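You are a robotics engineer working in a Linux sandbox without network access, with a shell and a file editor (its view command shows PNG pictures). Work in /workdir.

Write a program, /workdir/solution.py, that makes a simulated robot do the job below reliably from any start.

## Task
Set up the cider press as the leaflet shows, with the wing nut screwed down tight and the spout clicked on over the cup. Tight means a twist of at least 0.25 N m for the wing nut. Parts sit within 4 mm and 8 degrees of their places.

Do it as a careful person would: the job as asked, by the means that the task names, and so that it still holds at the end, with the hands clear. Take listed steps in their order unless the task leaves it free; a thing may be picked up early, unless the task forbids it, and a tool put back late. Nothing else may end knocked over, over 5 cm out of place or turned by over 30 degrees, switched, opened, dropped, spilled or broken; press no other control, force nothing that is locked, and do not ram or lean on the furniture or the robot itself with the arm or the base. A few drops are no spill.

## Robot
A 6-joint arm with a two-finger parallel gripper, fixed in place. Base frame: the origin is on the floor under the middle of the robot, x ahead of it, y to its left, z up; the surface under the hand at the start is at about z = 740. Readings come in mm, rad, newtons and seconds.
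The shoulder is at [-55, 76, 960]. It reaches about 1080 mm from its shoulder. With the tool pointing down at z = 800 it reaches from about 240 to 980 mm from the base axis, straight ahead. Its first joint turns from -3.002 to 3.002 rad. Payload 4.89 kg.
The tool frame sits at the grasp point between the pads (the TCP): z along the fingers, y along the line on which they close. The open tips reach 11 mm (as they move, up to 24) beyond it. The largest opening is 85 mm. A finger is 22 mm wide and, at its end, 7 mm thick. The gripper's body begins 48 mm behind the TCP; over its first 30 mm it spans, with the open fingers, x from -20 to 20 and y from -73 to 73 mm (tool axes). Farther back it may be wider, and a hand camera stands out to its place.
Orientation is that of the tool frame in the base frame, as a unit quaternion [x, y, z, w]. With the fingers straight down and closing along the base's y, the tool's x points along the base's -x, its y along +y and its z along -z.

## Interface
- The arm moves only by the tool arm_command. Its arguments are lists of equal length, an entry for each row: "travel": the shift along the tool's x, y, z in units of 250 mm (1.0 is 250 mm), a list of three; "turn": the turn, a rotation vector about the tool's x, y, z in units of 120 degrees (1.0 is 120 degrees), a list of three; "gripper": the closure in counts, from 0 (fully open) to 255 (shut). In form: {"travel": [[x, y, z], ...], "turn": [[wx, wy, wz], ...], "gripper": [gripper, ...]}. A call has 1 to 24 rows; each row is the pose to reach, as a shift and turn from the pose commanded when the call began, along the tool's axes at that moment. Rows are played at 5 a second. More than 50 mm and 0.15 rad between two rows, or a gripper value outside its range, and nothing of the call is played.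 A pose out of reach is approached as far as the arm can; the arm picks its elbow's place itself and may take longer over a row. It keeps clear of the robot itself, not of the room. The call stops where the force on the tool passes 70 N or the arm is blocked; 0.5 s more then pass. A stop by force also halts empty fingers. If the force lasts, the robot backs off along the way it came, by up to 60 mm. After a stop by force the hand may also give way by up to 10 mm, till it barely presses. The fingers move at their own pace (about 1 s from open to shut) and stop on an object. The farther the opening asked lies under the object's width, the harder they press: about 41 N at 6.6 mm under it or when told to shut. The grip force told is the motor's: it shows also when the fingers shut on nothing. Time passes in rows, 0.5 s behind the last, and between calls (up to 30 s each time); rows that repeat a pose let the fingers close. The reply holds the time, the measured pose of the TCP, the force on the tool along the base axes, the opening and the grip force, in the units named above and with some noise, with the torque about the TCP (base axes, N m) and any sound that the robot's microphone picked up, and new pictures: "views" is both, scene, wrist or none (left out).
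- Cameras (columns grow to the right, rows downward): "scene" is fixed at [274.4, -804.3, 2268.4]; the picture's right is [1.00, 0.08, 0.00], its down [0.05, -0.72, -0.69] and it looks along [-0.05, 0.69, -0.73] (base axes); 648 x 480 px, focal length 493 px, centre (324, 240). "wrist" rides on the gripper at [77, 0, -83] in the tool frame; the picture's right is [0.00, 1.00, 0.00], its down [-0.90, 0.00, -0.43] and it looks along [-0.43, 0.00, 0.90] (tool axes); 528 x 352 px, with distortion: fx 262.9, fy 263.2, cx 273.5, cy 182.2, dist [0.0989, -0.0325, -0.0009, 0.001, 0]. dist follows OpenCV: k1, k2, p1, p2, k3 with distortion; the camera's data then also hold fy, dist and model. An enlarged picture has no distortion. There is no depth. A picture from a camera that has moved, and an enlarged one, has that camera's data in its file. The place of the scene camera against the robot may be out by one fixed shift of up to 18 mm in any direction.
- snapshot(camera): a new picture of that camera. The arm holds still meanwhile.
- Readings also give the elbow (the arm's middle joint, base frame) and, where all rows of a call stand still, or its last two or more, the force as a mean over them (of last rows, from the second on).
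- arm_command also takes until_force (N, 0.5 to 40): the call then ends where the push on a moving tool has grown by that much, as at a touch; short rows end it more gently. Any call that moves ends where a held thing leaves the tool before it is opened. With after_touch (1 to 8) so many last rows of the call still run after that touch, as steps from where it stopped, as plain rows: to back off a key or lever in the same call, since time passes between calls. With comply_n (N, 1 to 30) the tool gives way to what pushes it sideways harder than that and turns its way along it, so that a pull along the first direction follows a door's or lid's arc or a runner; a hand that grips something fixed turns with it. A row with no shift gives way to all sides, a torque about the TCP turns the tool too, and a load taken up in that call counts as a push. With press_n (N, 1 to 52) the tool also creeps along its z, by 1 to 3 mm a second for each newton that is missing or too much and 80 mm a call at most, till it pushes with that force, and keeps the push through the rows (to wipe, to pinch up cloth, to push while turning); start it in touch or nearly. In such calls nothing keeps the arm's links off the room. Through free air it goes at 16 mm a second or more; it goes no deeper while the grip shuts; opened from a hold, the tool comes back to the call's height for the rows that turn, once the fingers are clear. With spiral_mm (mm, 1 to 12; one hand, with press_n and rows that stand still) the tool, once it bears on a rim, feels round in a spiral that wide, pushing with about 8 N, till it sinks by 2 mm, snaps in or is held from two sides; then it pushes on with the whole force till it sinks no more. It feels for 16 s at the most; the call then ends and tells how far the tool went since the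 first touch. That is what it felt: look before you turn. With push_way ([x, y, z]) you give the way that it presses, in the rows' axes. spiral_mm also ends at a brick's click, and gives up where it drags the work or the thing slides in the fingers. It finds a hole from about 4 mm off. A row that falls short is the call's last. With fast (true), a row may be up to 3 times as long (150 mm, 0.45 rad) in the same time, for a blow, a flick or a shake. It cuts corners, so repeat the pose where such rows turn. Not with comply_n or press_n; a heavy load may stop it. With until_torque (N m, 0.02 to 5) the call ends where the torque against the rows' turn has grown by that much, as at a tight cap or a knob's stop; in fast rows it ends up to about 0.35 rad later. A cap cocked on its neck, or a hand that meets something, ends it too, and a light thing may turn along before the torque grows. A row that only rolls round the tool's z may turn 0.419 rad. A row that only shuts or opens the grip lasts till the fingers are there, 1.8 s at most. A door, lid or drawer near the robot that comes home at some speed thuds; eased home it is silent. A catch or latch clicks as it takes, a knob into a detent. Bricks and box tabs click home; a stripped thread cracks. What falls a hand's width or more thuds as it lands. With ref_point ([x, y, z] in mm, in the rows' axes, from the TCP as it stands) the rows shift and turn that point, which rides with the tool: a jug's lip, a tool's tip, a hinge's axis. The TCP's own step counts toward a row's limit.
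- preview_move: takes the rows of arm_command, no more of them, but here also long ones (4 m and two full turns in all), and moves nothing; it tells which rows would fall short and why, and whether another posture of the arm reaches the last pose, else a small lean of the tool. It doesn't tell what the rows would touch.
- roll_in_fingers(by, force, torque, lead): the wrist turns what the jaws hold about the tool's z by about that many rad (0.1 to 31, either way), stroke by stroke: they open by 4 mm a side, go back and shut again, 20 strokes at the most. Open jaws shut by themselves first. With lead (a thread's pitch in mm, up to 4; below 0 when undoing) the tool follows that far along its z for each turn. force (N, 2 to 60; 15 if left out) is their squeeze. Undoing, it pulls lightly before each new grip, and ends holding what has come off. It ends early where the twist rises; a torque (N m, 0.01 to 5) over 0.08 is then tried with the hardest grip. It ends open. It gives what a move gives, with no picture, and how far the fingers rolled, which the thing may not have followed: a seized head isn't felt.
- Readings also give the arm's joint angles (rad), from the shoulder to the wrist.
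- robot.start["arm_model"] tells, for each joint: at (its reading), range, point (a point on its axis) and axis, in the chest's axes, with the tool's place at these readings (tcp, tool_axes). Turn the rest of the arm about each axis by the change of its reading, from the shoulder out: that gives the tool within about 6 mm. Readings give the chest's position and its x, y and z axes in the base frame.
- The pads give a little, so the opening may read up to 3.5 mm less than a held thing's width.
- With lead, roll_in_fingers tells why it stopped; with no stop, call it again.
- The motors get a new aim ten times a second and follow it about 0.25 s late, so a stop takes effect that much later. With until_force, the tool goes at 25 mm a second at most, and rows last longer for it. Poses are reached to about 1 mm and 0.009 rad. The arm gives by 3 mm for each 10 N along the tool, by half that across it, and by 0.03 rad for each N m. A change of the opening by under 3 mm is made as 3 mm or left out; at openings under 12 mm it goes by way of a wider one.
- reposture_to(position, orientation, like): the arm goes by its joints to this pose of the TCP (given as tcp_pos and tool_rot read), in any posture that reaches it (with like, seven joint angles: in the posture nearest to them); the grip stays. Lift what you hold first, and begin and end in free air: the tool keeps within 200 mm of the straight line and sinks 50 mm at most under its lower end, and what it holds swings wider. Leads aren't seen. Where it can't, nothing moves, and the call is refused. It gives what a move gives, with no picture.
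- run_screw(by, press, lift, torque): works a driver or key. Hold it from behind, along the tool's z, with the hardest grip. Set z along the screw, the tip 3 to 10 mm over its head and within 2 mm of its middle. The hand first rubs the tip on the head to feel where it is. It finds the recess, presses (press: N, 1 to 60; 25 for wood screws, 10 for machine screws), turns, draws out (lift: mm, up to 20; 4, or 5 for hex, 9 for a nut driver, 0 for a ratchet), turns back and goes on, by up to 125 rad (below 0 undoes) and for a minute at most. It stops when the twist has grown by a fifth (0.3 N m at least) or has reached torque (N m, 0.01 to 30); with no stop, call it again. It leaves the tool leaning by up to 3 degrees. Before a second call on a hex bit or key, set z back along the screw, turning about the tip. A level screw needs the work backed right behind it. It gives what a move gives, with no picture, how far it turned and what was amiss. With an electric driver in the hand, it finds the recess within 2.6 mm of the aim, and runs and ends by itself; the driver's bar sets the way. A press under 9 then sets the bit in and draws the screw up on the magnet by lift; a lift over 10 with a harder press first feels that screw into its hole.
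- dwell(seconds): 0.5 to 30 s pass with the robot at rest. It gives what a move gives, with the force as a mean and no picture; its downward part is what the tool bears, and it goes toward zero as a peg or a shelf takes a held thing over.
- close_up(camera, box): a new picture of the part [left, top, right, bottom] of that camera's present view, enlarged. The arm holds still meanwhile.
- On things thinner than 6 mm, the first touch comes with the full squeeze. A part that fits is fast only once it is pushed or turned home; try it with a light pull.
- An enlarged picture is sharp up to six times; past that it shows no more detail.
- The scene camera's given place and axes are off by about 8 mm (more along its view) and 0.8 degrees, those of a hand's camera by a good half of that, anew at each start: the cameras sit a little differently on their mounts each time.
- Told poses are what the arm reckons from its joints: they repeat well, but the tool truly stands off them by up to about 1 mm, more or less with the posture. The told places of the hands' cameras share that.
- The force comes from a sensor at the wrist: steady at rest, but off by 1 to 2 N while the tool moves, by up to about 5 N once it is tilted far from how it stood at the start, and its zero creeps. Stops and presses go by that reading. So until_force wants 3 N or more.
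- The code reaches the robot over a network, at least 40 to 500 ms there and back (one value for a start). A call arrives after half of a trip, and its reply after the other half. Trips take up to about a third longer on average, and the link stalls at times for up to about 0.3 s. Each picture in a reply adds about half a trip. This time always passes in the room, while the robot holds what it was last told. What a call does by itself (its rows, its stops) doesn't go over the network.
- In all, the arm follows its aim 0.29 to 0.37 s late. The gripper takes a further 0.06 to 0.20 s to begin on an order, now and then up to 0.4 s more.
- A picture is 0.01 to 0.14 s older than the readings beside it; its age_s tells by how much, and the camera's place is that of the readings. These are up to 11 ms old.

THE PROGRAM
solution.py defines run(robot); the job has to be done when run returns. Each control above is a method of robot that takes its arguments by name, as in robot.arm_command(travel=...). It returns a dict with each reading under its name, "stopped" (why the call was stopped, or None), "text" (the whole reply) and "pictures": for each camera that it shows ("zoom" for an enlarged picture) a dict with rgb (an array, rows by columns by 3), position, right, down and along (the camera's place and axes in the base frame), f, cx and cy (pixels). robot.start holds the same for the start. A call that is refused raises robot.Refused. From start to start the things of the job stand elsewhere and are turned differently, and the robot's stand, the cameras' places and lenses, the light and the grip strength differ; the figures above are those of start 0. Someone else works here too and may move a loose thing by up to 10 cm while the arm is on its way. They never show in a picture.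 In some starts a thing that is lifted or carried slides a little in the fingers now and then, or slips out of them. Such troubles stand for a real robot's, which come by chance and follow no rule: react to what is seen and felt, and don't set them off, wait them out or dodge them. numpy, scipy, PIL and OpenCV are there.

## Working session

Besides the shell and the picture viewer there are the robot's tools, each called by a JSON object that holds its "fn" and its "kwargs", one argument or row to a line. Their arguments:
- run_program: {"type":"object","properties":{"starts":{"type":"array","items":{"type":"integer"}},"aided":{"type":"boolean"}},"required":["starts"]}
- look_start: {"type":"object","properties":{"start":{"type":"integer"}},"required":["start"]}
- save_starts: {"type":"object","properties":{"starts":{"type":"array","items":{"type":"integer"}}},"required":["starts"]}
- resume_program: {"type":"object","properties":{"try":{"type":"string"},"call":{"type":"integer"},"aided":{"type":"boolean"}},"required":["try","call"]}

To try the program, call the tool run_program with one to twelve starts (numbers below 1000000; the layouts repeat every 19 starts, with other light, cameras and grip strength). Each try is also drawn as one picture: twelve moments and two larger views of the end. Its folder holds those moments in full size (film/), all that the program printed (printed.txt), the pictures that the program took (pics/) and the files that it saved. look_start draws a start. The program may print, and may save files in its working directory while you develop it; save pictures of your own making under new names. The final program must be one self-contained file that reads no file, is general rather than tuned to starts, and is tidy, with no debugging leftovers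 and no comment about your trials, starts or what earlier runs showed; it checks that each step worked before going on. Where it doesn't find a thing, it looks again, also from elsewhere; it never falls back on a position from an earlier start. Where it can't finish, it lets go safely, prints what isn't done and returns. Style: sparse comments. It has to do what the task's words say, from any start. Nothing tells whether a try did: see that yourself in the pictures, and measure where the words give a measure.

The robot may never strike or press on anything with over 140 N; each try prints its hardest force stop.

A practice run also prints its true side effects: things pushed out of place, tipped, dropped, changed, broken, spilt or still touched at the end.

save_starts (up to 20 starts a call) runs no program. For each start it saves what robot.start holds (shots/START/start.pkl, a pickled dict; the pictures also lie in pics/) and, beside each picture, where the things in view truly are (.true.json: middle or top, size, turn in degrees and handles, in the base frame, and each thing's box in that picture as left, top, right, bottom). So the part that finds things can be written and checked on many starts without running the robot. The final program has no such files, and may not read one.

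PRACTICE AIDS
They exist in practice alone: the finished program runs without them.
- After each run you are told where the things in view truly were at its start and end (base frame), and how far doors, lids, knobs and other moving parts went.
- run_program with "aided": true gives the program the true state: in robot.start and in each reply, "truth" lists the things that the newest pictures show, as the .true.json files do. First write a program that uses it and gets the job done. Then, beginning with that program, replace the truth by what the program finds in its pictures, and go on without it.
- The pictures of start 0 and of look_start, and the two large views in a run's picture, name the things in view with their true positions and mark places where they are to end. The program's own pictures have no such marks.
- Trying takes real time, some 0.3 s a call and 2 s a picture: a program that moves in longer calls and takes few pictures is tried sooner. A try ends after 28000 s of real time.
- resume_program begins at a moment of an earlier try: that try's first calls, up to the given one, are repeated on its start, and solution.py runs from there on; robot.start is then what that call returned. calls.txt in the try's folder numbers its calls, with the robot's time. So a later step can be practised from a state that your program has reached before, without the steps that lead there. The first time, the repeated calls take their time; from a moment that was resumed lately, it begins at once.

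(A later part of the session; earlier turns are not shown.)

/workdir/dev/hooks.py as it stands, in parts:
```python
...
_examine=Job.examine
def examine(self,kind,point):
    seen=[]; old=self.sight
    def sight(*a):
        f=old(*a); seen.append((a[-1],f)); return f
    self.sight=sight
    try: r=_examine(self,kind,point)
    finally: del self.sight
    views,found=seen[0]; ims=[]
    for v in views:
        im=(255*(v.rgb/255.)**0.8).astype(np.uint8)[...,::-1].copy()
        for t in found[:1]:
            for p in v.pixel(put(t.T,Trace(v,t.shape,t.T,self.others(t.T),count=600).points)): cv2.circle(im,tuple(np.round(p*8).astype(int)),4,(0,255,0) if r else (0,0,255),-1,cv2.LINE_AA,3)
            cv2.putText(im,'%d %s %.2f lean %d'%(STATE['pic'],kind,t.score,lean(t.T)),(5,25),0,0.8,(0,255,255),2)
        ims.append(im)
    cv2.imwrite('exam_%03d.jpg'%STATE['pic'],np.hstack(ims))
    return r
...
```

{"fn": "run_program", "kwargs": {
  "starts": [54,55,56,57,58,59,60,61,62,63,64,65]
}}

```text
start 54: the program ran to its end; ended at 1105 s after 497 calls; force stops 0; side effects: none; picture: runs/031_start54/film.png
truly, at the start (base frame, mm): cider press stand middle [578.0, 282.0, 852.0], turned -45.0 degrees; drain plate middle [385.0, 378.0, 756.0], turned -45.0 degrees; apple pulp basket middle [377.0, 547.0, 783.0], turned -45.0 degrees; half board middle [782.0, 193.0, 760.0], turned -45.0 degrees; half board middle [911.0, -26.0, 754.0], turned -145.0 degrees; press block middle [655.0, 127.0, 757.0], turned 45.0 degrees; press block middle [654.0, 76.0, 757.0], turned 39.0 degrees; press block middle [711.0, 28.0, 757.0], turned -131.0 degrees; press block middle [757.0, 26.0, 757.0], turned 45.0 degrees; pressure plate middle [837.0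, 9.0, 756.0], turned -45.0 degrees; cider cup middle [493.0, 458.0, 766.0], turned -45.0 degrees; wing nut middle [771.0, -49.0, 760.0], turned -45.0 degrees; juice spout middle [291.0, 471.0, 758.0], turned -172.0 degrees; painted tray middle [377.0, 469.0, 747.0], turned -45.0 degrees
truly, at the end (base frame, mm): cider press stand middle [578.0, 282.0, 852.0], turned -45.0 degrees; drain plate middle [603.0, 306.0, 818.0], turned -29.0 degrees; apple pulp basket middle [603.0, 306.0, 849.0], turned -45.0 degrees; half board middle [625.0, 327.0, 885.0], turned -45.0 degrees; half board middle [581.0, 285.0, 885.0], turned 135.0 degrees; press block middle [587.0, 323.0, 902.0], turned 44.0 degrees; press block middle [586.0, 290.0, 916.0], turned -46.0 degrees; press block middle [620.0, 323.0, 916.0], turned -46.0 degrees; press block middle [620.0, 289.0, 902.0], turned -136.0 degrees; pressure plate middle [603.0, 306.0, 937.0], turned -121.0 degrees; cider cup middle [516.0, 219.0, 774.0], turned -75.0 degrees; wing nut middle [602.0, 306.0, 961.0], turned -16.0 degrees; juice spout middle [533.0, 236.0, 816.0], turned -45.0 degrees; painted tray middle [766.0, 80.0, 747.0], turned -45.0 degrees; painted tray middle [377.0, 469.0, 747.0], turned -45.0 degrees
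The cider press is set up.

start 55: the program crashed; ended at 697 s after 299 calls; force stops 0; side effects: none; picture: runs/031_start55/film.png
truly, at the start (base frame, mm): cider press stand middle [649.0, 211.0, 852.0], turned -45.0 degrees; drain plate middle [456.0, 308.0, 756.0], turned -45.0 degrees; apple pulp basket middle [447.0, 476.0, 783.0], turned -45.0 degrees; half board middle [853.0, 122.0, 760.0], turned -45.0 degrees; half board middle [949.0, 26.0, 760.0], turned -45.0 degrees; press block middle [725.0, 57.0, 757.0], turned 45.0 degrees; press block middle [759.0, 23.0, 757.0], turned 45.0 degrees; press block middle [740.0, -116.0, 751.0], turned -31.0 degrees; press block middle [827.0, -45.0, 757.0], turned 45.0 degrees; pressure plate middle [907.0, -61.0, 756.0], turned -45.0 degrees; cider cup middle [564.0, 388.0, 766.0], turned -45.0 degrees; wing nut middle [854.0, -124.0, 760.0], turned 163.0 degrees; juice spout middle [353.0, 420.0, 758.0], turned -128.0 degrees
truly, at the end (base frame, mm): cider press stand middle [649.0, 211.0, 852.0], turned -45.0 degrees; pressure plate middle [674.0, 235.0, 937.0], turned 45.0 degrees; cider cup middle [564.0, 388.0, 766.0], turned -45.0 degrees; wing nut middle [832.0, -111.0, 760.0], turned 165.0 degrees; juice spout middle [354.0, 420.0, 758.0], turned -128.0 degrees; painted tray middle [836.0, 9.0, 747.0], turned -45.0 degrees
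[289 p62] SLIP wing nut [ 381. -124.   60.]
Traceback (most recent call last):
  File "solution.py", line 4, in run
    try: _run(Spy(robot))
         ~~~~^^^^^^^^^^^^
  File "/workdir/src/f_job.py", line 821, in run
    job.step(*step)
    ~~~~~~~~^^^^^^^
  File "/workdir/src/f_job.py", line 800, in step
    any(self.hunt(kind, site) for site in self.sites(self.doubted[-1].middle))
    ~~~^^^^^^^^^^^^^^^^^^^^^^^^^^^^^^^^^^^^^^^^^^^^^^^^^^^^^^^^^^^^^^^^^^^^^^^
  File "/workdir/src/f_job.py", line 800, in <genexpr>
    any(self.hunt(kind, site) for site in self.sites(self.doubted[-1].middle))
        ~~~~~~~~~^^^^^^^^^^^^
  File "/workdir/src/f_job.py", line 312, in hunt
    return any(self.examine(kind, p.middle, [t for t in found if norm(t.middle - p.middle) <= 30][:4]) for p in places)
  File "/workdir/src/f_job.py", line 312, in <genexpr>
    return any(self.examine(kind, p.middle, [t for t in found if norm(t.middle - p.middle) <= 30][:4]) for p in places)
               ~~~~~~~~~~~~^^^^^^^^^^^^^^^^^^^^^^^^^^^^^^^^^^^^^^^^^^^^^^^^^^^^^^^^^^^^^^^^^^^^^^^^^^^
TypeError: examine() takes 3 positional arguments but 4 were given

start 56: the program ran to its end; ended at 1037 s after 489 calls; force stops 0; side effects: none; picture: runs/031_start56/film.png
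truly, at the start (base frame, mm): cider press stand middle [649.0, 211.0, 852.0], turned -45.0 degrees; drain plate middle [456.0, 308.0, 756.0], turned -45.0 degrees; apple pulp basket middle [447.0, 476.0, 783.0], turned -45.0 degrees; half board middle [853.0, 122.0, 760.0], turned -45.0 degrees; half board middle [949.0, 26.0, 760.0], turned -45.0 degrees; press block middle [725.0, 57.0, 757.0], turned 45.0 degrees; press block middle [759.0, 23.0, 757.0], turned 45.0 degrees; press block middle [793.0, -11.0, 757.0], turned 45.0 degrees; press block middle [827.0, -45.0, 757.0], turned 45.0 degrees; pressure plate middle [890.0, -75.0, 756.0], turned 51.0 degrees; cider cup middle [564.0, 388.0, 766.0], turned -45.0 degrees; wing nut middle [841.0, -120.0, 760.0], turned -45.0 degrees; juice spout middle [361.0, 426.0, 758.0], turned -162.0 degrees; painted tray middle [448.0, 398.0, 747.0], turned -45.0 degrees; painted tray middle [837.0, 9.0, 747.0], turned -45.0 degrees
truly, at the end (base frame, mm): cider press stand middle [649.0, 211.0, 852.0], turned -45.0 degrees; drain plate middle [674.0, 235.0, 818.0], turned -74.0 degrees; apple pulp basket middle [674.0, 235.0, 849.0], turned -45.0 degrees; half board middle [695.0, 256.0, 885.0], turned -45.0 degrees; half board middle [653.0, 213.0, 885.0], turned 135.0 degrees; press block middle [657.0, 218.0, 916.0], turned -45.0 degrees; press block middle [657.0, 252.0, 902.0], turned 45.0 degrees; press block middle [691.0, 218.0, 902.0], turned 45.0 degrees; press block middle [691.0, 252.0, 916.0], turned -46.0 degrees; pressure plate middle [674.0, 235.0, 937.0], turned 141.0 degrees; cider cup middle [587.0, 148.0, 774.0], turned -75.0 degrees; wing nut middle [673.0, 235.0, 961.0], turned -15.0 degrees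; juice spout middle [604.0, 165.0, 816.0], turned -45.0 degrees; painted tray middle [837.0, 9.0, 747.0], turned -45.0 degrees; painted tray middle [448.0, 398.0, 747.0], turned -45.0 degrees
The cider press is set up.

start 57: the program ran to its end; ended at 1046 s after 514 calls; force stops 0; side effects: none; picture: runs/031_start57/film.png
truly, at the start (base frame, mm): cider press stand middle [614.0, 317.0, 852.0], turned -45.0 degrees; drain plate middle [421.0, 414.0, 756.0], turned -45.0 degrees; apple pulp basket middle [412.0, 582.0, 783.0], turned -45.0 degrees; half board middle [818.0, 228.0, 760.0], turned -45.0 degrees; half board middle [914.0, 132.0, 760.0], turned -45.0 degrees; press block middle [690.0, 163.0, 757.0], turned 45.0 degrees; press block middle [724.0, 129.0, 757.0], turned 45.0 degrees; press block middle [746.0, 50.0, 757.0], turned -24.0 degrees; press block middle [815.0, 141.0, 757.0], turned 147.0 degrees; pressure plate middle [872.0, 45.0, 756.0], turned -45.0 degrees; cider cup middle [552.0, 511.0, 766.0], turned 120.0 degrees; wing nut middle [822.0, -89.0, 754.0], turned -3.0 degrees; juice spout middle [270.0, 487.0, 758.0], turned 22.0 degrees; painted tray middle [412.0, 504.0, 747.0], turned -45.0 degrees
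truly, at the end (base frame, mm): cider press stand middle [614.0, 317.0, 852.0], turned -45.0 degrees; drain plate middle [639.0, 341.0, 818.0], turned -44.0 degrees; apple pulp basket middle [639.0, 341.0, 849.0], turned -45.0 degrees; half board middle [661.0, 362.0, 885.0], turned -45.0 degrees; half board middle [618.0, 319.0, 885.0], turned 135.0 degrees; press block middle [622.0, 324.0, 916.0], turned 135.0 degrees; press block middle [622.0, 358.0, 902.0], turned 45.0 degrees; press block middle [656.0, 358.0, 916.0], turned -45.0 degrees; press block middle [656.0, 324.0, 902.0], turned -135.0 degrees; pressure plate middle [639.0, 341.0, 937.0], turned 45.0 degrees; cider cup middle [551.0, 254.0, 774.0], turned 90.0 degrees; wing nut middle [638.0, 341.0, 961.0], turned -21.0 degrees; juice spout middle [568.0, 271.0, 816.0], turned -45.0 degrees; painted tray middle [412.0, 504.0, 747.0], turned -45.0 degrees; painted tray middle [801.0, 115.0, 747.0], turned -45.0 degrees
The cider press is set up.

start 58: the program crashed; ended at 84 s after 30 calls; force stops 0; side effects: none; picture: runs/031_start58/film.png
truly, at the start (base frame, mm): cider press stand middle [649.0, 281.0, 852.0], turned -45.0 degrees; drain plate middle [423.0, 379.0, 756.0], turned -52.0 degrees; apple pulp basket middle [435.0, 547.0, 783.0], turned -52.0 degrees; half board middle [853.0, 193.0, 760.0], turned -45.0 degrees; half board middle [949.0, 97.0, 760.0], turned -45.0 degrees; press block middle [725.0, 127.0, 757.0], turned 45.0 degrees; press block middle [729.0, 84.0, 757.0], turned -132.0 degrees; press block middle [813.0, 81.0, 757.0], turned -152.0 degrees; press block middle [827.0, 25.0, 757.0], turned 45.0 degrees; pressure plate middle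 [907.0, 9.0, 756.0], turned -45.0 degrees; cider cup middle [544.0, 473.0, 766.0], turned 115.0 degrees; wing nut middle [708.0, -16.0, 754.0], turned -33.0 degrees; painted tray middle [426.0, 470.0, 747.0], turned -52.0 degrees
truly, at the end (base frame, mm): cider press stand middle [649.0, 281.0, 852.0], turned -45.0 degrees; drain plate middle [441.0, 417.0, 756.0], turned -52.0 degrees; apple pulp basket middle [435.0, 547.0, 783.0], turned -52.0 degrees; half board middle [853.0, 193.0, 760.0], turned -45.0 degrees; half board middle [949.0, 97.0, 760.0], turned -45.0 degrees; press block middle [725.0, 127.0, 757.0], turned 45.0 degrees; press block middle [729.0, 84.0, 757.0], turned -132.0 degrees; press block middle [813.0, 81.0, 757.0], turned -152.0 degrees; press block middle [827.0, 25.0, 757.0], turned 45.0 degrees; pressure plate middle [907.0, 9.0, 756.0], turned -45.0 degrees; cider cup middle [544.0, 473.0, 766.0], turned 115.0 degrees; wing nut middle [708.0, -16.0, 754.0], turned -33.0 degrees; juice spout middle [352.0, 471.0, 758.0], turned -135.0 degrees; painted tray middle [426.0, 470.0, 747.0], turned -52.0 degrees
Traceback (most recent call last):
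  File "solution.py", line 4, in run
    try: _run(Spy(robot))
         ~~~~^^^^^^^^^^^^
  File "/workdir/src/f_job.py", line 821, in run
    job.step(*step)
    ~~~~~~~~^^^^^^^
  File "/workdir/src/f_job.py", line 784, in step
    self.take(kind, seat, entry)
    ~~~~~~~~~^^^^^^^^^^^^^^^^^^^
  File "/workdir/src/f_job.py", line 587, in take
    choice = self.pick([t for t in things if t.examined] or things, seat, entry)
  File "/workdir/src/f_job.py", line 531, in pick
    if not there or not self.close_look(choice.thing, views):
                        ~~~~~~~~~~~~~~~^^^^^^^^^^^^^^^^^^^^^
  File "/workdir/src/f_job.py", line 492, in close_look
    self.second_look(thing)
    ~~~~~~~~~~~~~~~~^^^^^^^
  File "/workdir/src/f_job.py", line 497, in second_look
    if not self.examine(thing.kind, thing.middle, [thing]):
           ~~~~~~~~~~~~^^^^^^^^^^^^^^^^^^^^^^^^^^^^^^^^^^^
TypeError: examine() takes 3 positional arguments but 4 were given

start 59: the program crashed; ended at 585 s after 272 calls; force stops 0; side effects: none; picture: runs/031_start59/film.png
truly, at the start (base frame, mm): cider press stand middle [649.0, 352.0, 852.0], turned -45.0 degrees; drain plate middle [456.0, 449.0, 756.0], turned -45.0 degrees; apple pulp basket middle [447.0, 617.0, 783.0], turned -45.0 degrees; half board middle [853.0, 264.0, 760.0], turned -45.0 degrees; half board middle [949.0, 167.0, 760.0], turned -45.0 degrees; press block middle [725.0, 198.0, 757.0], turned 45.0 degrees; press block middle [759.0, 164.0, 757.0], turned 45.0 degrees; press block middle [968.0, 38.0, 751.0], turned 33.0 degrees; press block middle [835.0, 115.0, 757.0], turned 56.0 degrees; pressure plate middle [907.0, 80.0, 756.0], turned -45.0 degrees; cider cup middle [564.0, 529.0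, 766.0], turned -45.0 degrees; wing nut middle [815.0, -56.0, 756.0], turned -160.0 degrees; juice spout middle [370.0, 553.0, 758.0], turned 132.0 degrees
truly, at the end (base frame, mm): cider press stand middle [649.0, 352.0, 852.0], turned -45.0 degrees; drain plate middle [673.0, 376.0, 818.0], turned -46.0 degrees; apple pulp basket middle [674.0, 376.0, 849.0], turned -45.0 degrees; half board middle [695.0, 397.0, 885.0], turned -45.0 degrees; half board middle [652.0, 355.0, 885.0], turned 135.0 degrees; press block middle [691.0, 393.0, 916.0], turned -45.0 degrees; press block middle [657.0, 359.0, 916.0], turned 135.0 degrees; press block middle [690.0, 359.0, 902.0], turned -135.0 degrees; pressure plate middle [674.0, 376.0, 937.0], turned 45.0 degrees; cider cup middle [564.0, 529.0, 766.0], turned -45.0 degrees; wing nut middle [815.0, -56.0, 756.0], turned -160.0 degrees; juice spout middle [370.0, 553.0, 758.0], turned 132.0 degrees; painted tray middle [447.0, 540.0, 747.0], turned -45.0 degrees; blue t-shirt middle [673.0, 909.0, 773.0], its own corners (two of the hem, then the upper outer ends) [[629.0, 862.0, 741.0], [670.0, 897.0, 741.0], [768.0, 865.0, 741.0], [584.0, 923.0, 741.0]], the middle of its top edge [729.0, 948.0, 742.0], 18% lying open; coffee jug middle [372.0, 1009.0, 975.0], turned 45.0 degrees; cider press leaflet middle [906.0, 583.0, 873.0], turned -52.0 degrees
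Traceback (most recent call last):
  File "solution.py", line 4, in run
    try: _run(Spy(robot))
         ~~~~^^^^^^^^^^^^
  File "/workdir/src/f_job.py", line 821, in run
    job.step(*step)
    ~~~~~~~~^^^^^^^
  File "/workdir/src/f_job.py", line 784, in step
    self.take(kind, seat, entry)
    ~~~~~~~~~^^^^^^^^^^^^^^^^^^^
  File "/workdir/src/f_job.py", line 587, in take
    choice = self.pick([t for t in things if t.examined] or things, seat, entry)
  File "/workdir/src/f_job.py", line 531, in pick
    if not there or not self.close_look(choice.thing, views):
                        ~~~~~~~~~~~~~~~^^^^^^^^^^^^^^^^^^^^^
  File "/workdir/src/f_job.py", line 492, in close_look
    self.second_look(thing)
    ~~~~~~~~~~~~~~~~^^^^^^^
  File "/workdir/src/f_job.py", line 497, in second_look
    if not self.examine(thing.kind, thing.middle, [thing]):
           ~~~~~~~~~~~~^^^^^^^^^^^^^^^^^^^^^^^^^^^^^^^^^^^
TypeError: examine() takes 3 positional arguments but 4 were given

start 60: the program crashed; ended at 284 s after 130 calls; force stops 0; side effects: none; picture: runs/031_start60/film.png
truly, at the start (base frame, mm): cider press stand middle [755.0, 246.0, 852.0], turned -45.0 degrees; drain plate middle [562.0, 343.0, 756.0], turned -45.0 degrees; apple pulp basket middle [553.0, 511.0, 783.0], turned -45.0 degrees; half board middle [959.0, 158.0, 760.0], turned -45.0 degrees; half board middle [1055.0, 61.0, 760.0], turned -45.0 degrees; press block middle [832.0, 92.0, 757.0], turned 45.0 degrees; press block middle [865.0, 58.0, 757.0], turned 45.0 degrees; press block middle [899.0, 24.0, 757.0], turned 45.0 degrees; press block middle [933.0, -10.0, 757.0], turned 45.0 degrees; pressure plate middle [1013.0, -26.0, 756.0], turned -45.0 degrees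; cider cup middle [670.0, 423.0, 766.0], turned -45.0 degrees; wing nut middle [899.0, -127.0, 757.0], turned -11.0 degrees; juice spout middle [435.0, 473.0, 758.0], turned 145.0 degrees; painted tray middle [554.0, 434.0, 747.0], turned -45.0 degrees; coffee jug middle [478.0, 903.0, 975.0], turned 45.0 degrees
truly, at the end (base frame, mm): cider press stand middle [755.0, 246.0, 852.0], turned -45.0 degrees; drain plate middle [779.0, 270.0, 818.0], turned -61.0 degrees; apple pulp basket middle [780.0, 269.0, 849.0], turned -45.0 degrees; half board middle [555.0, 351.0, 760.0], turned 150.0 degrees; half board middle [801.0, 291.0, 885.0], turned -46.0 degrees; press block middle [832.0, 92.0, 757.0], turned 45.0 degrees; press block middle [865.0, 58.0, 757.0], turned 45.0 degrees; press block middle [899.0, 24.0, 757.0], turned 45.0 degrees; press block middle [933.0, -10.0, 757.0], turned 45.0 degrees; pressure plate middle [1013.0, -26.0, 756.0], turned -45.0 degrees; cider cup middle [670.0, 423.0, 766.0], turned -45.0 degrees; wing nut middle [899.0, -127.0, 757.0], turned -11.0 degrees; juice spout middle [435.0, 473.0, 758.0], turned 145.0 degrees; painted tray middle [554.0, 434.0, 747.0], turned -45.0 degrees; cider press leaflet middle [999.0, 464.0, 873.0], turned -49.0 degrees
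[110 p28] PLAN ASIDE half board 0.5 1075 (np.float64(44.287190585387876), 2)
[114 p29] PLAN ASIDE half board 0.5 1104 (np.float64(44.287190585387876), 2)
Traceback (most recent call last):
  File "solution.py", line 4, in run
    try: _run(Spy(robot))
         ~~~~^^^^^^^^^^^^
  File "/workdir/src/f_job.py", line 821, in run
    job.step(*step)
    ~~~~~~~~^^^^^^^
  File "/workdir/src/f_job.py", line 784, in step
    self.take(kind, seat, entry)
    ~~~~~~~~~^^^^^^^^^^^^^^^^^^^
  File "/workdir/src/f_job.py", line 591, in take
    self.set_aside(choice.aside)
    ~~~~~~~~~~~~~~^^^^^^^^^^^^^^
  File "/workdir/src/f_job.py", line 566, in set_aside
    self.second_look(Thing(held.kind, flat(*middle[:2], self.floor_at(middle) + 15) @ pose(-held.shape.middle)))
    ~~~~~~~~~~~~~~~~^^^^^^^^^^^^^^^^^^^^^^^^^^^^^^^^^^^^^^^^^^^^^^^^^^^^^^^^^^^^^^^^^^^^^^^^^^^^^^^^^^^^^^^^^^^^
  File "/workdir/src/f_job.py", line 497, in second_look
    if not self.examine(thing.kind, thing.middle, [thing]):
           ~~~~~~~~~~~~^^^^^^^^^^^^^^^^^^^^^^^^^^^^^^^^^^^
TypeError: examine() takes 3 positional arguments but 4 were given

start 61: the program crashed; ended at 551 s after 271 calls; force stops 0; side effects: none; picture: runs/031_start61/film.png
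truly, at the start (base frame, mm): cider press stand middle [614.0, 317.0, 852.0], turned -45.0 degrees; drain plate middle [404.0, 413.0, 756.0], turned -41.0 degrees; apple pulp basket middle [385.0, 580.0, 783.0], turned -41.0 degrees; half board middle [818.0, 228.0, 760.0], turned -45.0 degrees; half board middle [914.0, 132.0, 760.0], turned -45.0 degrees; press block middle [689.0, 175.0, 757.0], turned -137.0 degrees; press block middle [703.0, 106.0, 757.0], turned -120.0 degrees; press block middle [817.0, -8.0, 757.0], turned 103.0 degrees; press block middle [792.0, 61.0, 757.0], turned 45.0 degrees; pressure plate middle [872.0, 45.0, 756.0], turned -45.0 degrees; cider cup middle [491.0, 504.0, 766.0], turned -41.0 degrees; wing nut middle [713.0, -34.0, 754.0], turned 4.0 degrees; juice spout middle [331.0, 490.0, 758.0], turned -180.0 degrees; painted tray middle [390.0, 503.0, 747.0], turned -41.0 degrees
truly, at the end (base frame, mm): cider press stand middle [614.0, 317.0, 852.0], turned -45.0 degrees; drain plate middle [639.0, 341.0, 818.0], turned -62.0 degrees; apple pulp basket middle [639.0, 341.0, 849.0], turned -45.0 degrees; half board middle [660.0, 362.0, 885.0], turned -45.0 degrees; half board middle [617.0, 320.0, 885.0], turned 135.0 degrees; press block middle [621.0, 325.0, 916.0], turned 135.0 degrees; press block middle [655.0, 359.0, 916.0], turned -46.0 degrees; press block middle [656.0, 324.0, 902.0], turned -135.0 degrees; press block middle [622.0, 358.0, 902.0], turned 45.0 degrees; pressure plate middle [873.0, 45.0, 756.0], turned -46.0 degrees; cider cup middle [491.0, 504.0, 766.0], turned -41.0 degrees; wing nut middle [713.0, -34.0, 754.0], turned 4.0 degrees; painted tray middle [801.0, 115.0, 747.0], turned -45.0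 degrees
[261 p55] SLIP pressure plate [376. -43.  56.]
Traceback (most recent call last):
  File "solution.py", line 4, in run
    try: _run(Spy(robot))
         ~~~~^^^^^^^^^^^^
  File "/workdir/src/f_job.py", line 821, in run
    job.step(*step)
    ~~~~~~~~^^^^^^^
  File "/workdir/src/f_job.py", line 800, in step
    any(self.hunt(kind, site) for site in self.sites(self.doubted[-1].middle))
    ~~~^^^^^^^^^^^^^^^^^^^^^^^^^^^^^^^^^^^^^^^^^^^^^^^^^^^^^^^^^^^^^^^^^^^^^^^
  File "/workdir/src/f_job.py", line 800, in <genexpr>
    any(self.hunt(kind, site) for site in self.sites(self.doubted[-1].middle))
        ~~~~~~~~~^^^^^^^^^^^^
  File "/workdir/src/f_job.py", line 312, in hunt
    return any(self.examine(kind, p.middle, [t for t in found if norm(t.middle - p.middle) <= 30][:4]) for p in places)
  File "/workdir/src/f_job.py", line 312, in <genexpr>
    return any(self.examine(kind, p.middle, [t for t in found if norm(t.middle - p.middle) <= 30][:4]) for p in places)
               ~~~~~~~~~~~~^^^^^^^^^^^^^^^^^^^^^^^^^^^^^^^^^^^^^^^^^^^^^^^^^^^^^^^^^^^^^^^^^^^^^^^^^^^
TypeError: examine() takes 3 positional arguments but 4 were given

start 62: the program ran to its end; ended at 940 s after 481 calls; force stops 0; side effects: none; picture: runs/031_start62/film.png
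truly, at the start (base frame, mm): cider press stand middle [684.0, 175.0, 852.0], turned -45.0 degrees; drain plate middle [471.0, 254.0, 756.0], turned -45.0 degrees; apple pulp basket middle [463.0, 422.0, 783.0], turned -45.0 degrees; half board middle [888.0, 87.0, 760.0], turned -45.0 degrees; half board middle [985.0, -9.0, 760.0], turned -45.0 degrees; press block middle [761.0, 21.0, 757.0], turned 45.0 degrees; press block middle [795.0, -13.0, 757.0], turned 45.0 degrees; press block middle [904.0, -239.0, 751.0], turned -136.0 degrees; press block middle [893.0, -13.0, 757.0], turned 131.0 degrees; pressure plate middle [943.0, -97.0, 756.0], turned -45.0 degrees; cider cup middle [585.0, 364.0, 766.0], turned 117.0 degrees; wing nut middle [989.0, -153.0, 754.0], turned 48.0 degrees; juice spout middle [359.0, 327.0, 758.0], turned -92.0 degrees; painted tray middle [872.0, -26.0, 747.0], turned -45.0 degrees
truly, at the end (base frame, mm): cider press stand middle [684.0, 176.0, 852.0], turned -45.0 degrees; drain plate middle [709.0, 199.0, 818.0], turned -74.0 degrees; apple pulp basket middle [709.0, 199.0, 849.0], turned -45.0 degrees; half board middle [687.0, 177.0, 885.0], turned 135.0 degrees; half board middle [730.0, 221.0, 885.0], turned -45.0 degrees; press block middle [692.0, 182.0, 916.0], turned 135.0 degrees; press block middle [692.0, 217.0, 902.0], turned 44.0 degrees; press block middle [727.0, 216.0, 916.0], turned -46.0 degrees; press block middle [726.0, 182.0, 902.0], turned -135.0 degrees; pressure plate middle [709.0, 199.0, 937.0], turned 45.0 degrees; cider cup middle [622.0, 113.0, 774.0], turned 117.0 degrees; wing nut middle [709.0, 200.0, 961.0], turned 133.0 degrees; juice spout middle [639.0, 130.0, 816.0], turned -45.0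 degrees; painted tray middle [463.0, 345.0, 747.0], turned -45.0 degrees; painted tray middle [872.0, -26.0, 747.0], turned -45.0 degrees
The cider press is set up.

start 63: the program crashed; ended at 114 s after 47 calls; force stops 0; side effects: none; picture: runs/031_start63/film.png
truly, at the start (base frame, mm): cider press stand middle [614.0, 175.0, 852.0], turned -45.0 degrees; drain plate middle [421.0, 272.0, 756.0], turned -45.0 degrees; apple pulp basket middle [412.0, 441.0, 783.0], turned -45.0 degrees; half board middle [818.0, 87.0, 760.0], turned -45.0 degrees; half board middle [914.0, -9.0, 760.0], turned -45.0 degrees; press block middle [690.0, 21.0, 757.0], turned 45.0 degrees; press block middle [724.0, -13.0, 757.0], turned 45.0 degrees; press block middle [744.0, -90.0, 757.0], turned -133.0 degrees; press block middle [997.0, -72.0, 751.0], turned -126.0 degrees; pressure plate middle [872.0, -97.0, 756.0], turned -45.0 degrees; cider cup middle [529.0, 352.0, 766.0], turned -45.0 degrees; wing nut middle [757.0, -198.0, 754.0], turned -28.0 degrees; juice spout middle [257.0, 368.0, 758.0], turned -152.0 degrees; coffee jug middle [337.0, 832.0, 975.0], turned 45.0 degrees; painted tray middle [412.0, 363.0, 747.0], turned -45.0 degrees; blue t-shirt middle [638.0, 732.0, 773.0], its own corners (two of the hem, then the upper outer ends) [[594.0, 685.0, 741.0], [635.0, 720.0, 741.0], [733.0, 688.0, 741.0], [549.0, 746.0, 741.0]], the middle of its top edge [694.0, 771.0, 742.0], 18% lying open
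truly, at the end (base frame, mm): cider press stand middle [614.0, 175.0, 852.0], turned -45.0 degrees; drain plate middle [423.0, 273.0, 756.0], turned -50.0 degrees; apple pulp basket middle [412.0, 441.0, 783.0], turned -45.0 degrees; half board middle [818.0, 87.0, 760.0], turned -45.0 degrees; half board middle [914.0, -9.0, 760.0], turned -45.0 degrees; press block middle [690.0, 21.0, 757.0], turned 45.0 degrees; press block middle [724.0, -13.0, 757.0], turned 45.0 degrees; press block middle [744.0, -90.0, 757.0], turned -133.0 degrees; press block middle [997.0, -72.0, 751.0], turned -126.0 degrees; pressure plate middle [872.0, -97.0, 756.0], turned -45.0 degrees; cider cup middle [529.0, 352.0, 766.0], turned -45.0 degrees; wing nut middle [757.0, -198.0, 754.0], turned -28.0 degrees; juice spout middle [257.0, 368.0, 758.0], turned -152.0 degrees; painted tray middle [412.0, 363.0, 747.0], turned -45.0 degrees
[37 p13] SLIP drain plate [-204. -102.  130.]
Traceback (most recent call last):
  File "solution.py", line 4, in run
    try: _run(Spy(robot))
         ~~~~^^^^^^^^^^^^
  File "/workdir/src/f_job.py", line 821, in run
    job.step(*step)
    ~~~~~~~~^^^^^^^
  File "/workdir/src/f_job.py", line 800, in step
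    any(self.hunt(kind, site) for site in self.sites(self.doubted[-1].middle))
    ~~~^^^^^^^^^^^^^^^^^^^^^^^^^^^^^^^^^^^^^^^^^^^^^^^^^^^^^^^^^^^^^^^^^^^^^^^
  File "/workdir/src/f_job.py", line 800, in <genexpr>
    any(self.hunt(kind, site) for site in self.sites(self.doubted[-1].middle))
        ~~~~~~~~~^^^^^^^^^^^^
  File "/workdir/src/f_job.py", line 312, in hunt
    return any(self.examine(kind, p.middle, [t for t in found if norm(t.middle - p.middle) <= 30][:4]) for p in places)
  File "/workdir/src/f_job.py", line 312, in <genexpr>
    return any(self.examine(kind, p.middle, [t for t in found if norm(t.middle - p.middle) <= 30][:4]) for p in places)
               ~~~~~~~~~~~~^^^^^^^^^^^^^^^^^^^^^^^^^^^^^^^^^^^^^^^^^^^^^^^^^^^^^^^^^^^^^^^^^^^^^^^^^^^
TypeError: examine() takes 3 positional arguments but 4 were given

start 64: the program crashed; ended at 298 s after 133 calls; force stops 0; side effects: none; picture: runs/031_start64/film.png
truly, at the start (base frame, mm): cider press stand middle [578.0, 282.0, 852.0], turned -45.0 degrees; drain plate middle [385.0, 378.0, 756.0], turned -45.0 degrees; apple pulp basket middle [377.0, 547.0, 783.0], turned -45.0 degrees; half board middle [782.0, 193.0, 760.0], turned -45.0 degrees; half board middle [845.0, 104.0, 760.0], turned 23.0 degrees; press block middle [655.0, 127.0, 757.0], turned 45.0 degrees; press block middle [689.0, 93.0, 757.0], turned 45.0 degrees; press block middle [723.0, 60.0, 757.0], turned 45.0 degrees; press block middle [647.0, -19.0, 751.0], turned -45.0 degrees; pressure plate middle [785.0, -32.0, 756.0], turned 135.0 degrees; cider cup middle [493.0, 458.0, 766.0], turned -45.0 degrees; wing nut middle [781.0, -138.0, 757.0], turned -63.0 degrees; juice spout middle [265.0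, 435.0, 758.0], turned -11.0 degrees; painted tray middle [766.0, 80.0, 747.0], turned -45.0 degrees
truly, at the end (base frame, mm): cider press stand middle [578.0, 282.0, 852.0], turned -45.0 degrees; apple pulp basket middle [603.0, 306.0, 849.0], turned -45.0 degrees; half board middle [625.0, 326.0, 885.0], turned -45.0 degrees; half board middle [876.0, 107.0, 765.0], turned 53.0 degrees; press block middle [655.0, 127.0, 757.0], turned 45.0 degrees; press block middle [689.0, 93.0, 757.0], turned 45.0 degrees; press block middle [723.0, 60.0, 757.0], turned 45.0 degrees; press block middle [647.0, -19.0, 751.0], turned -45.0 degrees; pressure plate middle [785.0, -32.0, 756.0], turned 135.0 degrees; cider cup middle [494.0, 458.0, 766.0], turned -45.0 degrees; wing nut middle [781.0, -138.0, 757.0], turned -63.0 degrees; juice spout middle [265.0, 435.0, 758.0], turned -11.0 degrees; painted tray middle [766.0, 80.0, 747.0], turned -45.0 degrees; cider press leaflet middle [876.0, 480.0, 873.0], turned -48.0 degrees
[123 p30] SLIP half board [301.  11. 185.]
Traceback (most recent call last):
  File "solution.py", line 4, in run
    try: _run(Spy(robot))
         ~~~~^^^^^^^^^^^^
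  File "/workdir/src/f_job.py", line 821, in run
    job.step(*step)
    ~~~~~~~~^^^^^^^
  File "/workdir/src/f_job.py", line 800, in step
    any(self.hunt(kind, site) for site in self.sites(self.doubted[-1].middle))
    ~~~^^^^^^^^^^^^^^^^^^^^^^^^^^^^^^^^^^^^^^^^^^^^^^^^^^^^^^^^^^^^^^^^^^^^^^^
  File "/workdir/src/f_job.py", line 800, in <genexpr>
    any(self.hunt(kind, site) for site in self.sites(self.doubted[-1].middle))
        ~~~~~~~~~^^^^^^^^^^^^
  File "/workdir/src/f_job.py", line 312, in hunt
    return any(self.examine(kind, p.middle, [t for t in found if norm(t.middle - p.middle) <= 30][:4]) for p in places)
  File "/workdir/src/f_job.py", line 312, in <genexpr>
    return any(self.examine(kind, p.middle, [t for t in found if norm(t.middle - p.middle) <= 30][:4]) for p in places)
               ~~~~~~~~~~~~^^^^^^^^^^^^^^^^^^^^^^^^^^^^^^^^^^^^^^^^^^^^^^^^^^^^^^^^^^^^^^^^^^^^^^^^^^^
TypeError: examine() takes 3 positional arguments but 4 were given

start 65: the program crashed; ended at 1050 s after 472 calls; force stops 0; side effects: none; picture: runs/031_start65/film.png
truly, at the start (base frame, mm): cider press stand middle [578.0, 211.0, 852.0], turned -45.0 degrees; drain plate middle [385.0, 308.0, 756.0], turned -45.0 degrees; apple pulp basket middle [377.0, 476.0, 783.0], turned -45.0 degrees; half board middle [782.0, 122.0, 760.0], turned -45.0 degrees; half board middle [879.0, 26.0, 760.0], turned -45.0 degrees; press block middle [655.0, 57.0, 757.0], turned 45.0 degrees; press block middle [689.0, 23.0, 757.0], turned 45.0 degrees; press block middle [758.0, 9.0, 757.0], turned 37.0 degrees; press block middle [757.0, -45.0, 757.0], turned 45.0 degrees; pressure plate middle [837.0, -61.0, 756.0], turned -45.0 degrees; cider cup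 middle [493.0, 388.0, 766.0], turned -45.0 degrees; wing nut middle [743.0, -181.0, 754.0], turned -66.0 degrees; juice spout middle [289.0, 419.0, 758.0], turned -115.0 degrees; painted tray middle [377.0, 398.0, 747.0], turned -45.0 degrees; coffee jug middle [302.0, 867.0, 975.0], turned 45.0 degrees
truly, at the end (base frame, mm): cider press stand middle [579.0, 211.0, 852.0], turned -45.0 degrees; drain plate middle [603.0, 235.0, 818.0], turned 44.0 degrees; apple pulp basket middle [603.0, 235.0, 849.0], turned -45.0 degrees; half board middle [625.0, 257.0, 885.0], turned -45.0 degrees; half board middle [581.0, 214.0, 885.0], turned 135.0 degrees; press block middle [586.0, 252.0, 902.0], turned -135.0 degrees; press block middle [620.0, 218.0, 902.0], turned -135.0 degrees; press block middle [620.0, 252.0, 916.0], turned -45.0 degrees; press block middle [586.0, 218.0, 916.0], turned -45.0 degrees; pressure plate middle [604.0, 235.0, 937.0], turned 44.0 degrees; cider cup middle [516.0, 148.0, 774.0], turned -78.0 degrees; wing nut middle [603.0, 235.0, 961.0], turned -20.0 degrees; juice spout middle [371.0, 332.0, 758.0], turned -91.0 degrees; painted tray middle [377.0, 398.0, 747.0], turned -45.0 degrees
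[462 p87] SLIP spout [-195.  -98.  261.]
Traceback (most recent call last):
  File "solution.py", line 4, in run
    try: _run(Spy(robot))
         ~~~~^^^^^^^^^^^^
  File "/workdir/src/f_job.py", line 821, in run
    job.step(*step)
    ~~~~~~~~^^^^^^^
  File "/workdir/src/f_job.py", line 800, in step
    any(self.hunt(kind, site) for site in self.sites(self.doubted[-1].middle))
    ~~~^^^^^^^^^^^^^^^^^^^^^^^^^^^^^^^^^^^^^^^^^^^^^^^^^^^^^^^^^^^^^^^^^^^^^^^
  File "/workdir/src/f_job.py", line 800, in <genexpr>
    any(self.hunt(kind, site) for site in self.sites(self.doubted[-1].middle))
        ~~~~~~~~~^^^^^^^^^^^^
  File "/workdir/src/f_job.py", line 312, in hunt
    return any(self.examine(kind, p.middle, [t for t in found if norm(t.middle - p.middle) <= 30][:4]) for p in places)
  File "/workdir/src/f_job.py", line 312, in <genexpr>
    return any(self.examine(kind, p.middle, [t for t in found if norm(t.middle - p.middle) <= 30][:4]) for p in places)
               ~~~~~~~~~~~~^^^^^^^^^^^^^^^^^^^^^^^^^^^^^^^^^^^^^^^^^^^^^^^^^^^^^^^^^^^^^^^^^^^^^^^^^^^
TypeError: examine() takes 3 positional arguments but 4 were given
```

```bash
cd /workdir; sed -i 's/^def examine(self,kind,point):/def examine(self,kind,point,*more):/; s/try: r=_examine(self,kind,point)/try: r=_examine(self,kind,point,*more)/; s/f=old(\*a); seen.append((a\[-1\],f)); return f/f=old(*a); seen.append((a[3],f)); return f/' dev/hooks.py; grep -n "examine\|seen.append" dev/hooks.py
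```

```text
52:_examine=Job.examine
53:def examine(self,kind,point,*more):
56:        f=old(*a); seen.append((a[3],f)); return f
58:    try: r=_examine(self,kind,point,*more)
69:Job.examine=examine
```

{"fn": "run_program", "kwargs": {
  "starts": [58]
}}

```text
start 58: the program ran to its end; ended at 1404 s after 565 calls; force stops 0; side effects: none; picture: runs/032_start58/film.png
truly, at the start (base frame, mm): cider press stand middle [649.0, 281.0, 852.0], turned -45.0 degrees; drain plate middle [423.0, 379.0, 756.0], turned -52.0 degrees; apple pulp basket middle [435.0, 547.0, 783.0], turned -52.0 degrees; half board middle [853.0, 193.0, 760.0], turned -45.0 degrees; half board middle [949.0, 97.0, 760.0], turned -45.0 degrees; press block middle [725.0, 127.0, 757.0], turned 45.0 degrees; press block middle [729.0, 84.0, 757.0], turned -132.0 degrees; press block middle [813.0, 81.0, 757.0], turned -152.0 degrees; press block middle [827.0, 25.0, 757.0], turned 45.0 degrees; pressure plate middle [907.0, 9.0, 756.0], turned -45.0 degrees; cider cup middle [544.0, 473.0, 766.0], turned 115.0 degrees; wing nut middle [708.0, -16.0, 754.0], turned -33.0 degrees; painted tray middle [426.0, 470.0, 747.0], turned -52.0 degrees
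truly, at the end (base frame, mm): cider press stand middle [649.0, 281.0, 852.0], turned -45.0 degrees; drain plate middle [674.0, 306.0, 818.0], turned -53.0 degrees; apple pulp basket middle [673.0, 306.0, 849.0], turned -45.0 degrees; half board middle [695.0, 328.0, 885.0], turned -45.0 degrees; half board middle [652.0, 284.0, 885.0], turned 135.0 degrees; press block middle [657.0, 289.0, 916.0], turned 135.0 degrees; press block middle [690.0, 323.0, 916.0], turned 135.0 degrees; press block middle [690.0, 289.0, 902.0], turned -135.0 degrees; press block middle [657.0, 323.0, 902.0], turned 45.0 degrees; pressure plate middle [674.0, 306.0, 937.0], turned 56.0 degrees; cider cup middle [586.0, 219.0, 774.0], turned 85.0 degrees; wing nut middle [673.0, 305.0, 961.0], turned -12.0 degrees; juice spout middle [603.0, 236.0, 816.0], turned -45.0 degrees; painted tray middle [837.0, 80.0, 747.0], turned -45.0 degrees; painted tray middle [426.0, 470.0, 747.0], turned -52.0 degrees; cider press leaflet middle [891.0, 499.0, 873.0], turned -44.0 degrees
[258 p58] EXAMINED pressure plate [338.  17.   7.] 170 0.55
[259 p58] PLAN ASIDE pressure plate 9.37 1777 (np.float64(65.59795193708834), 59)
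[262 p59] PLAN ASIDE pressure plate 9.47 1912 (np.float64(65.1742740169971), 64)
[277 p60] SLIP pressure plate [338. -46.  41.]
[294 p66] EXAMINED pressure plate [338. -29.  16.] 179 0.74
[295 p66] PLAN ASIDE pressure plate 8.47 5192 (np.float64(65.17427401699709), 61)
[298 p67] PLAN ASIDE pressure plate 8.46 5434 (np.float64(65.02476611984484), 60)
[321 p71] EXAMINED pressure plate [263.  -1.  16.] 0 0.7
The cider press is set up.
```

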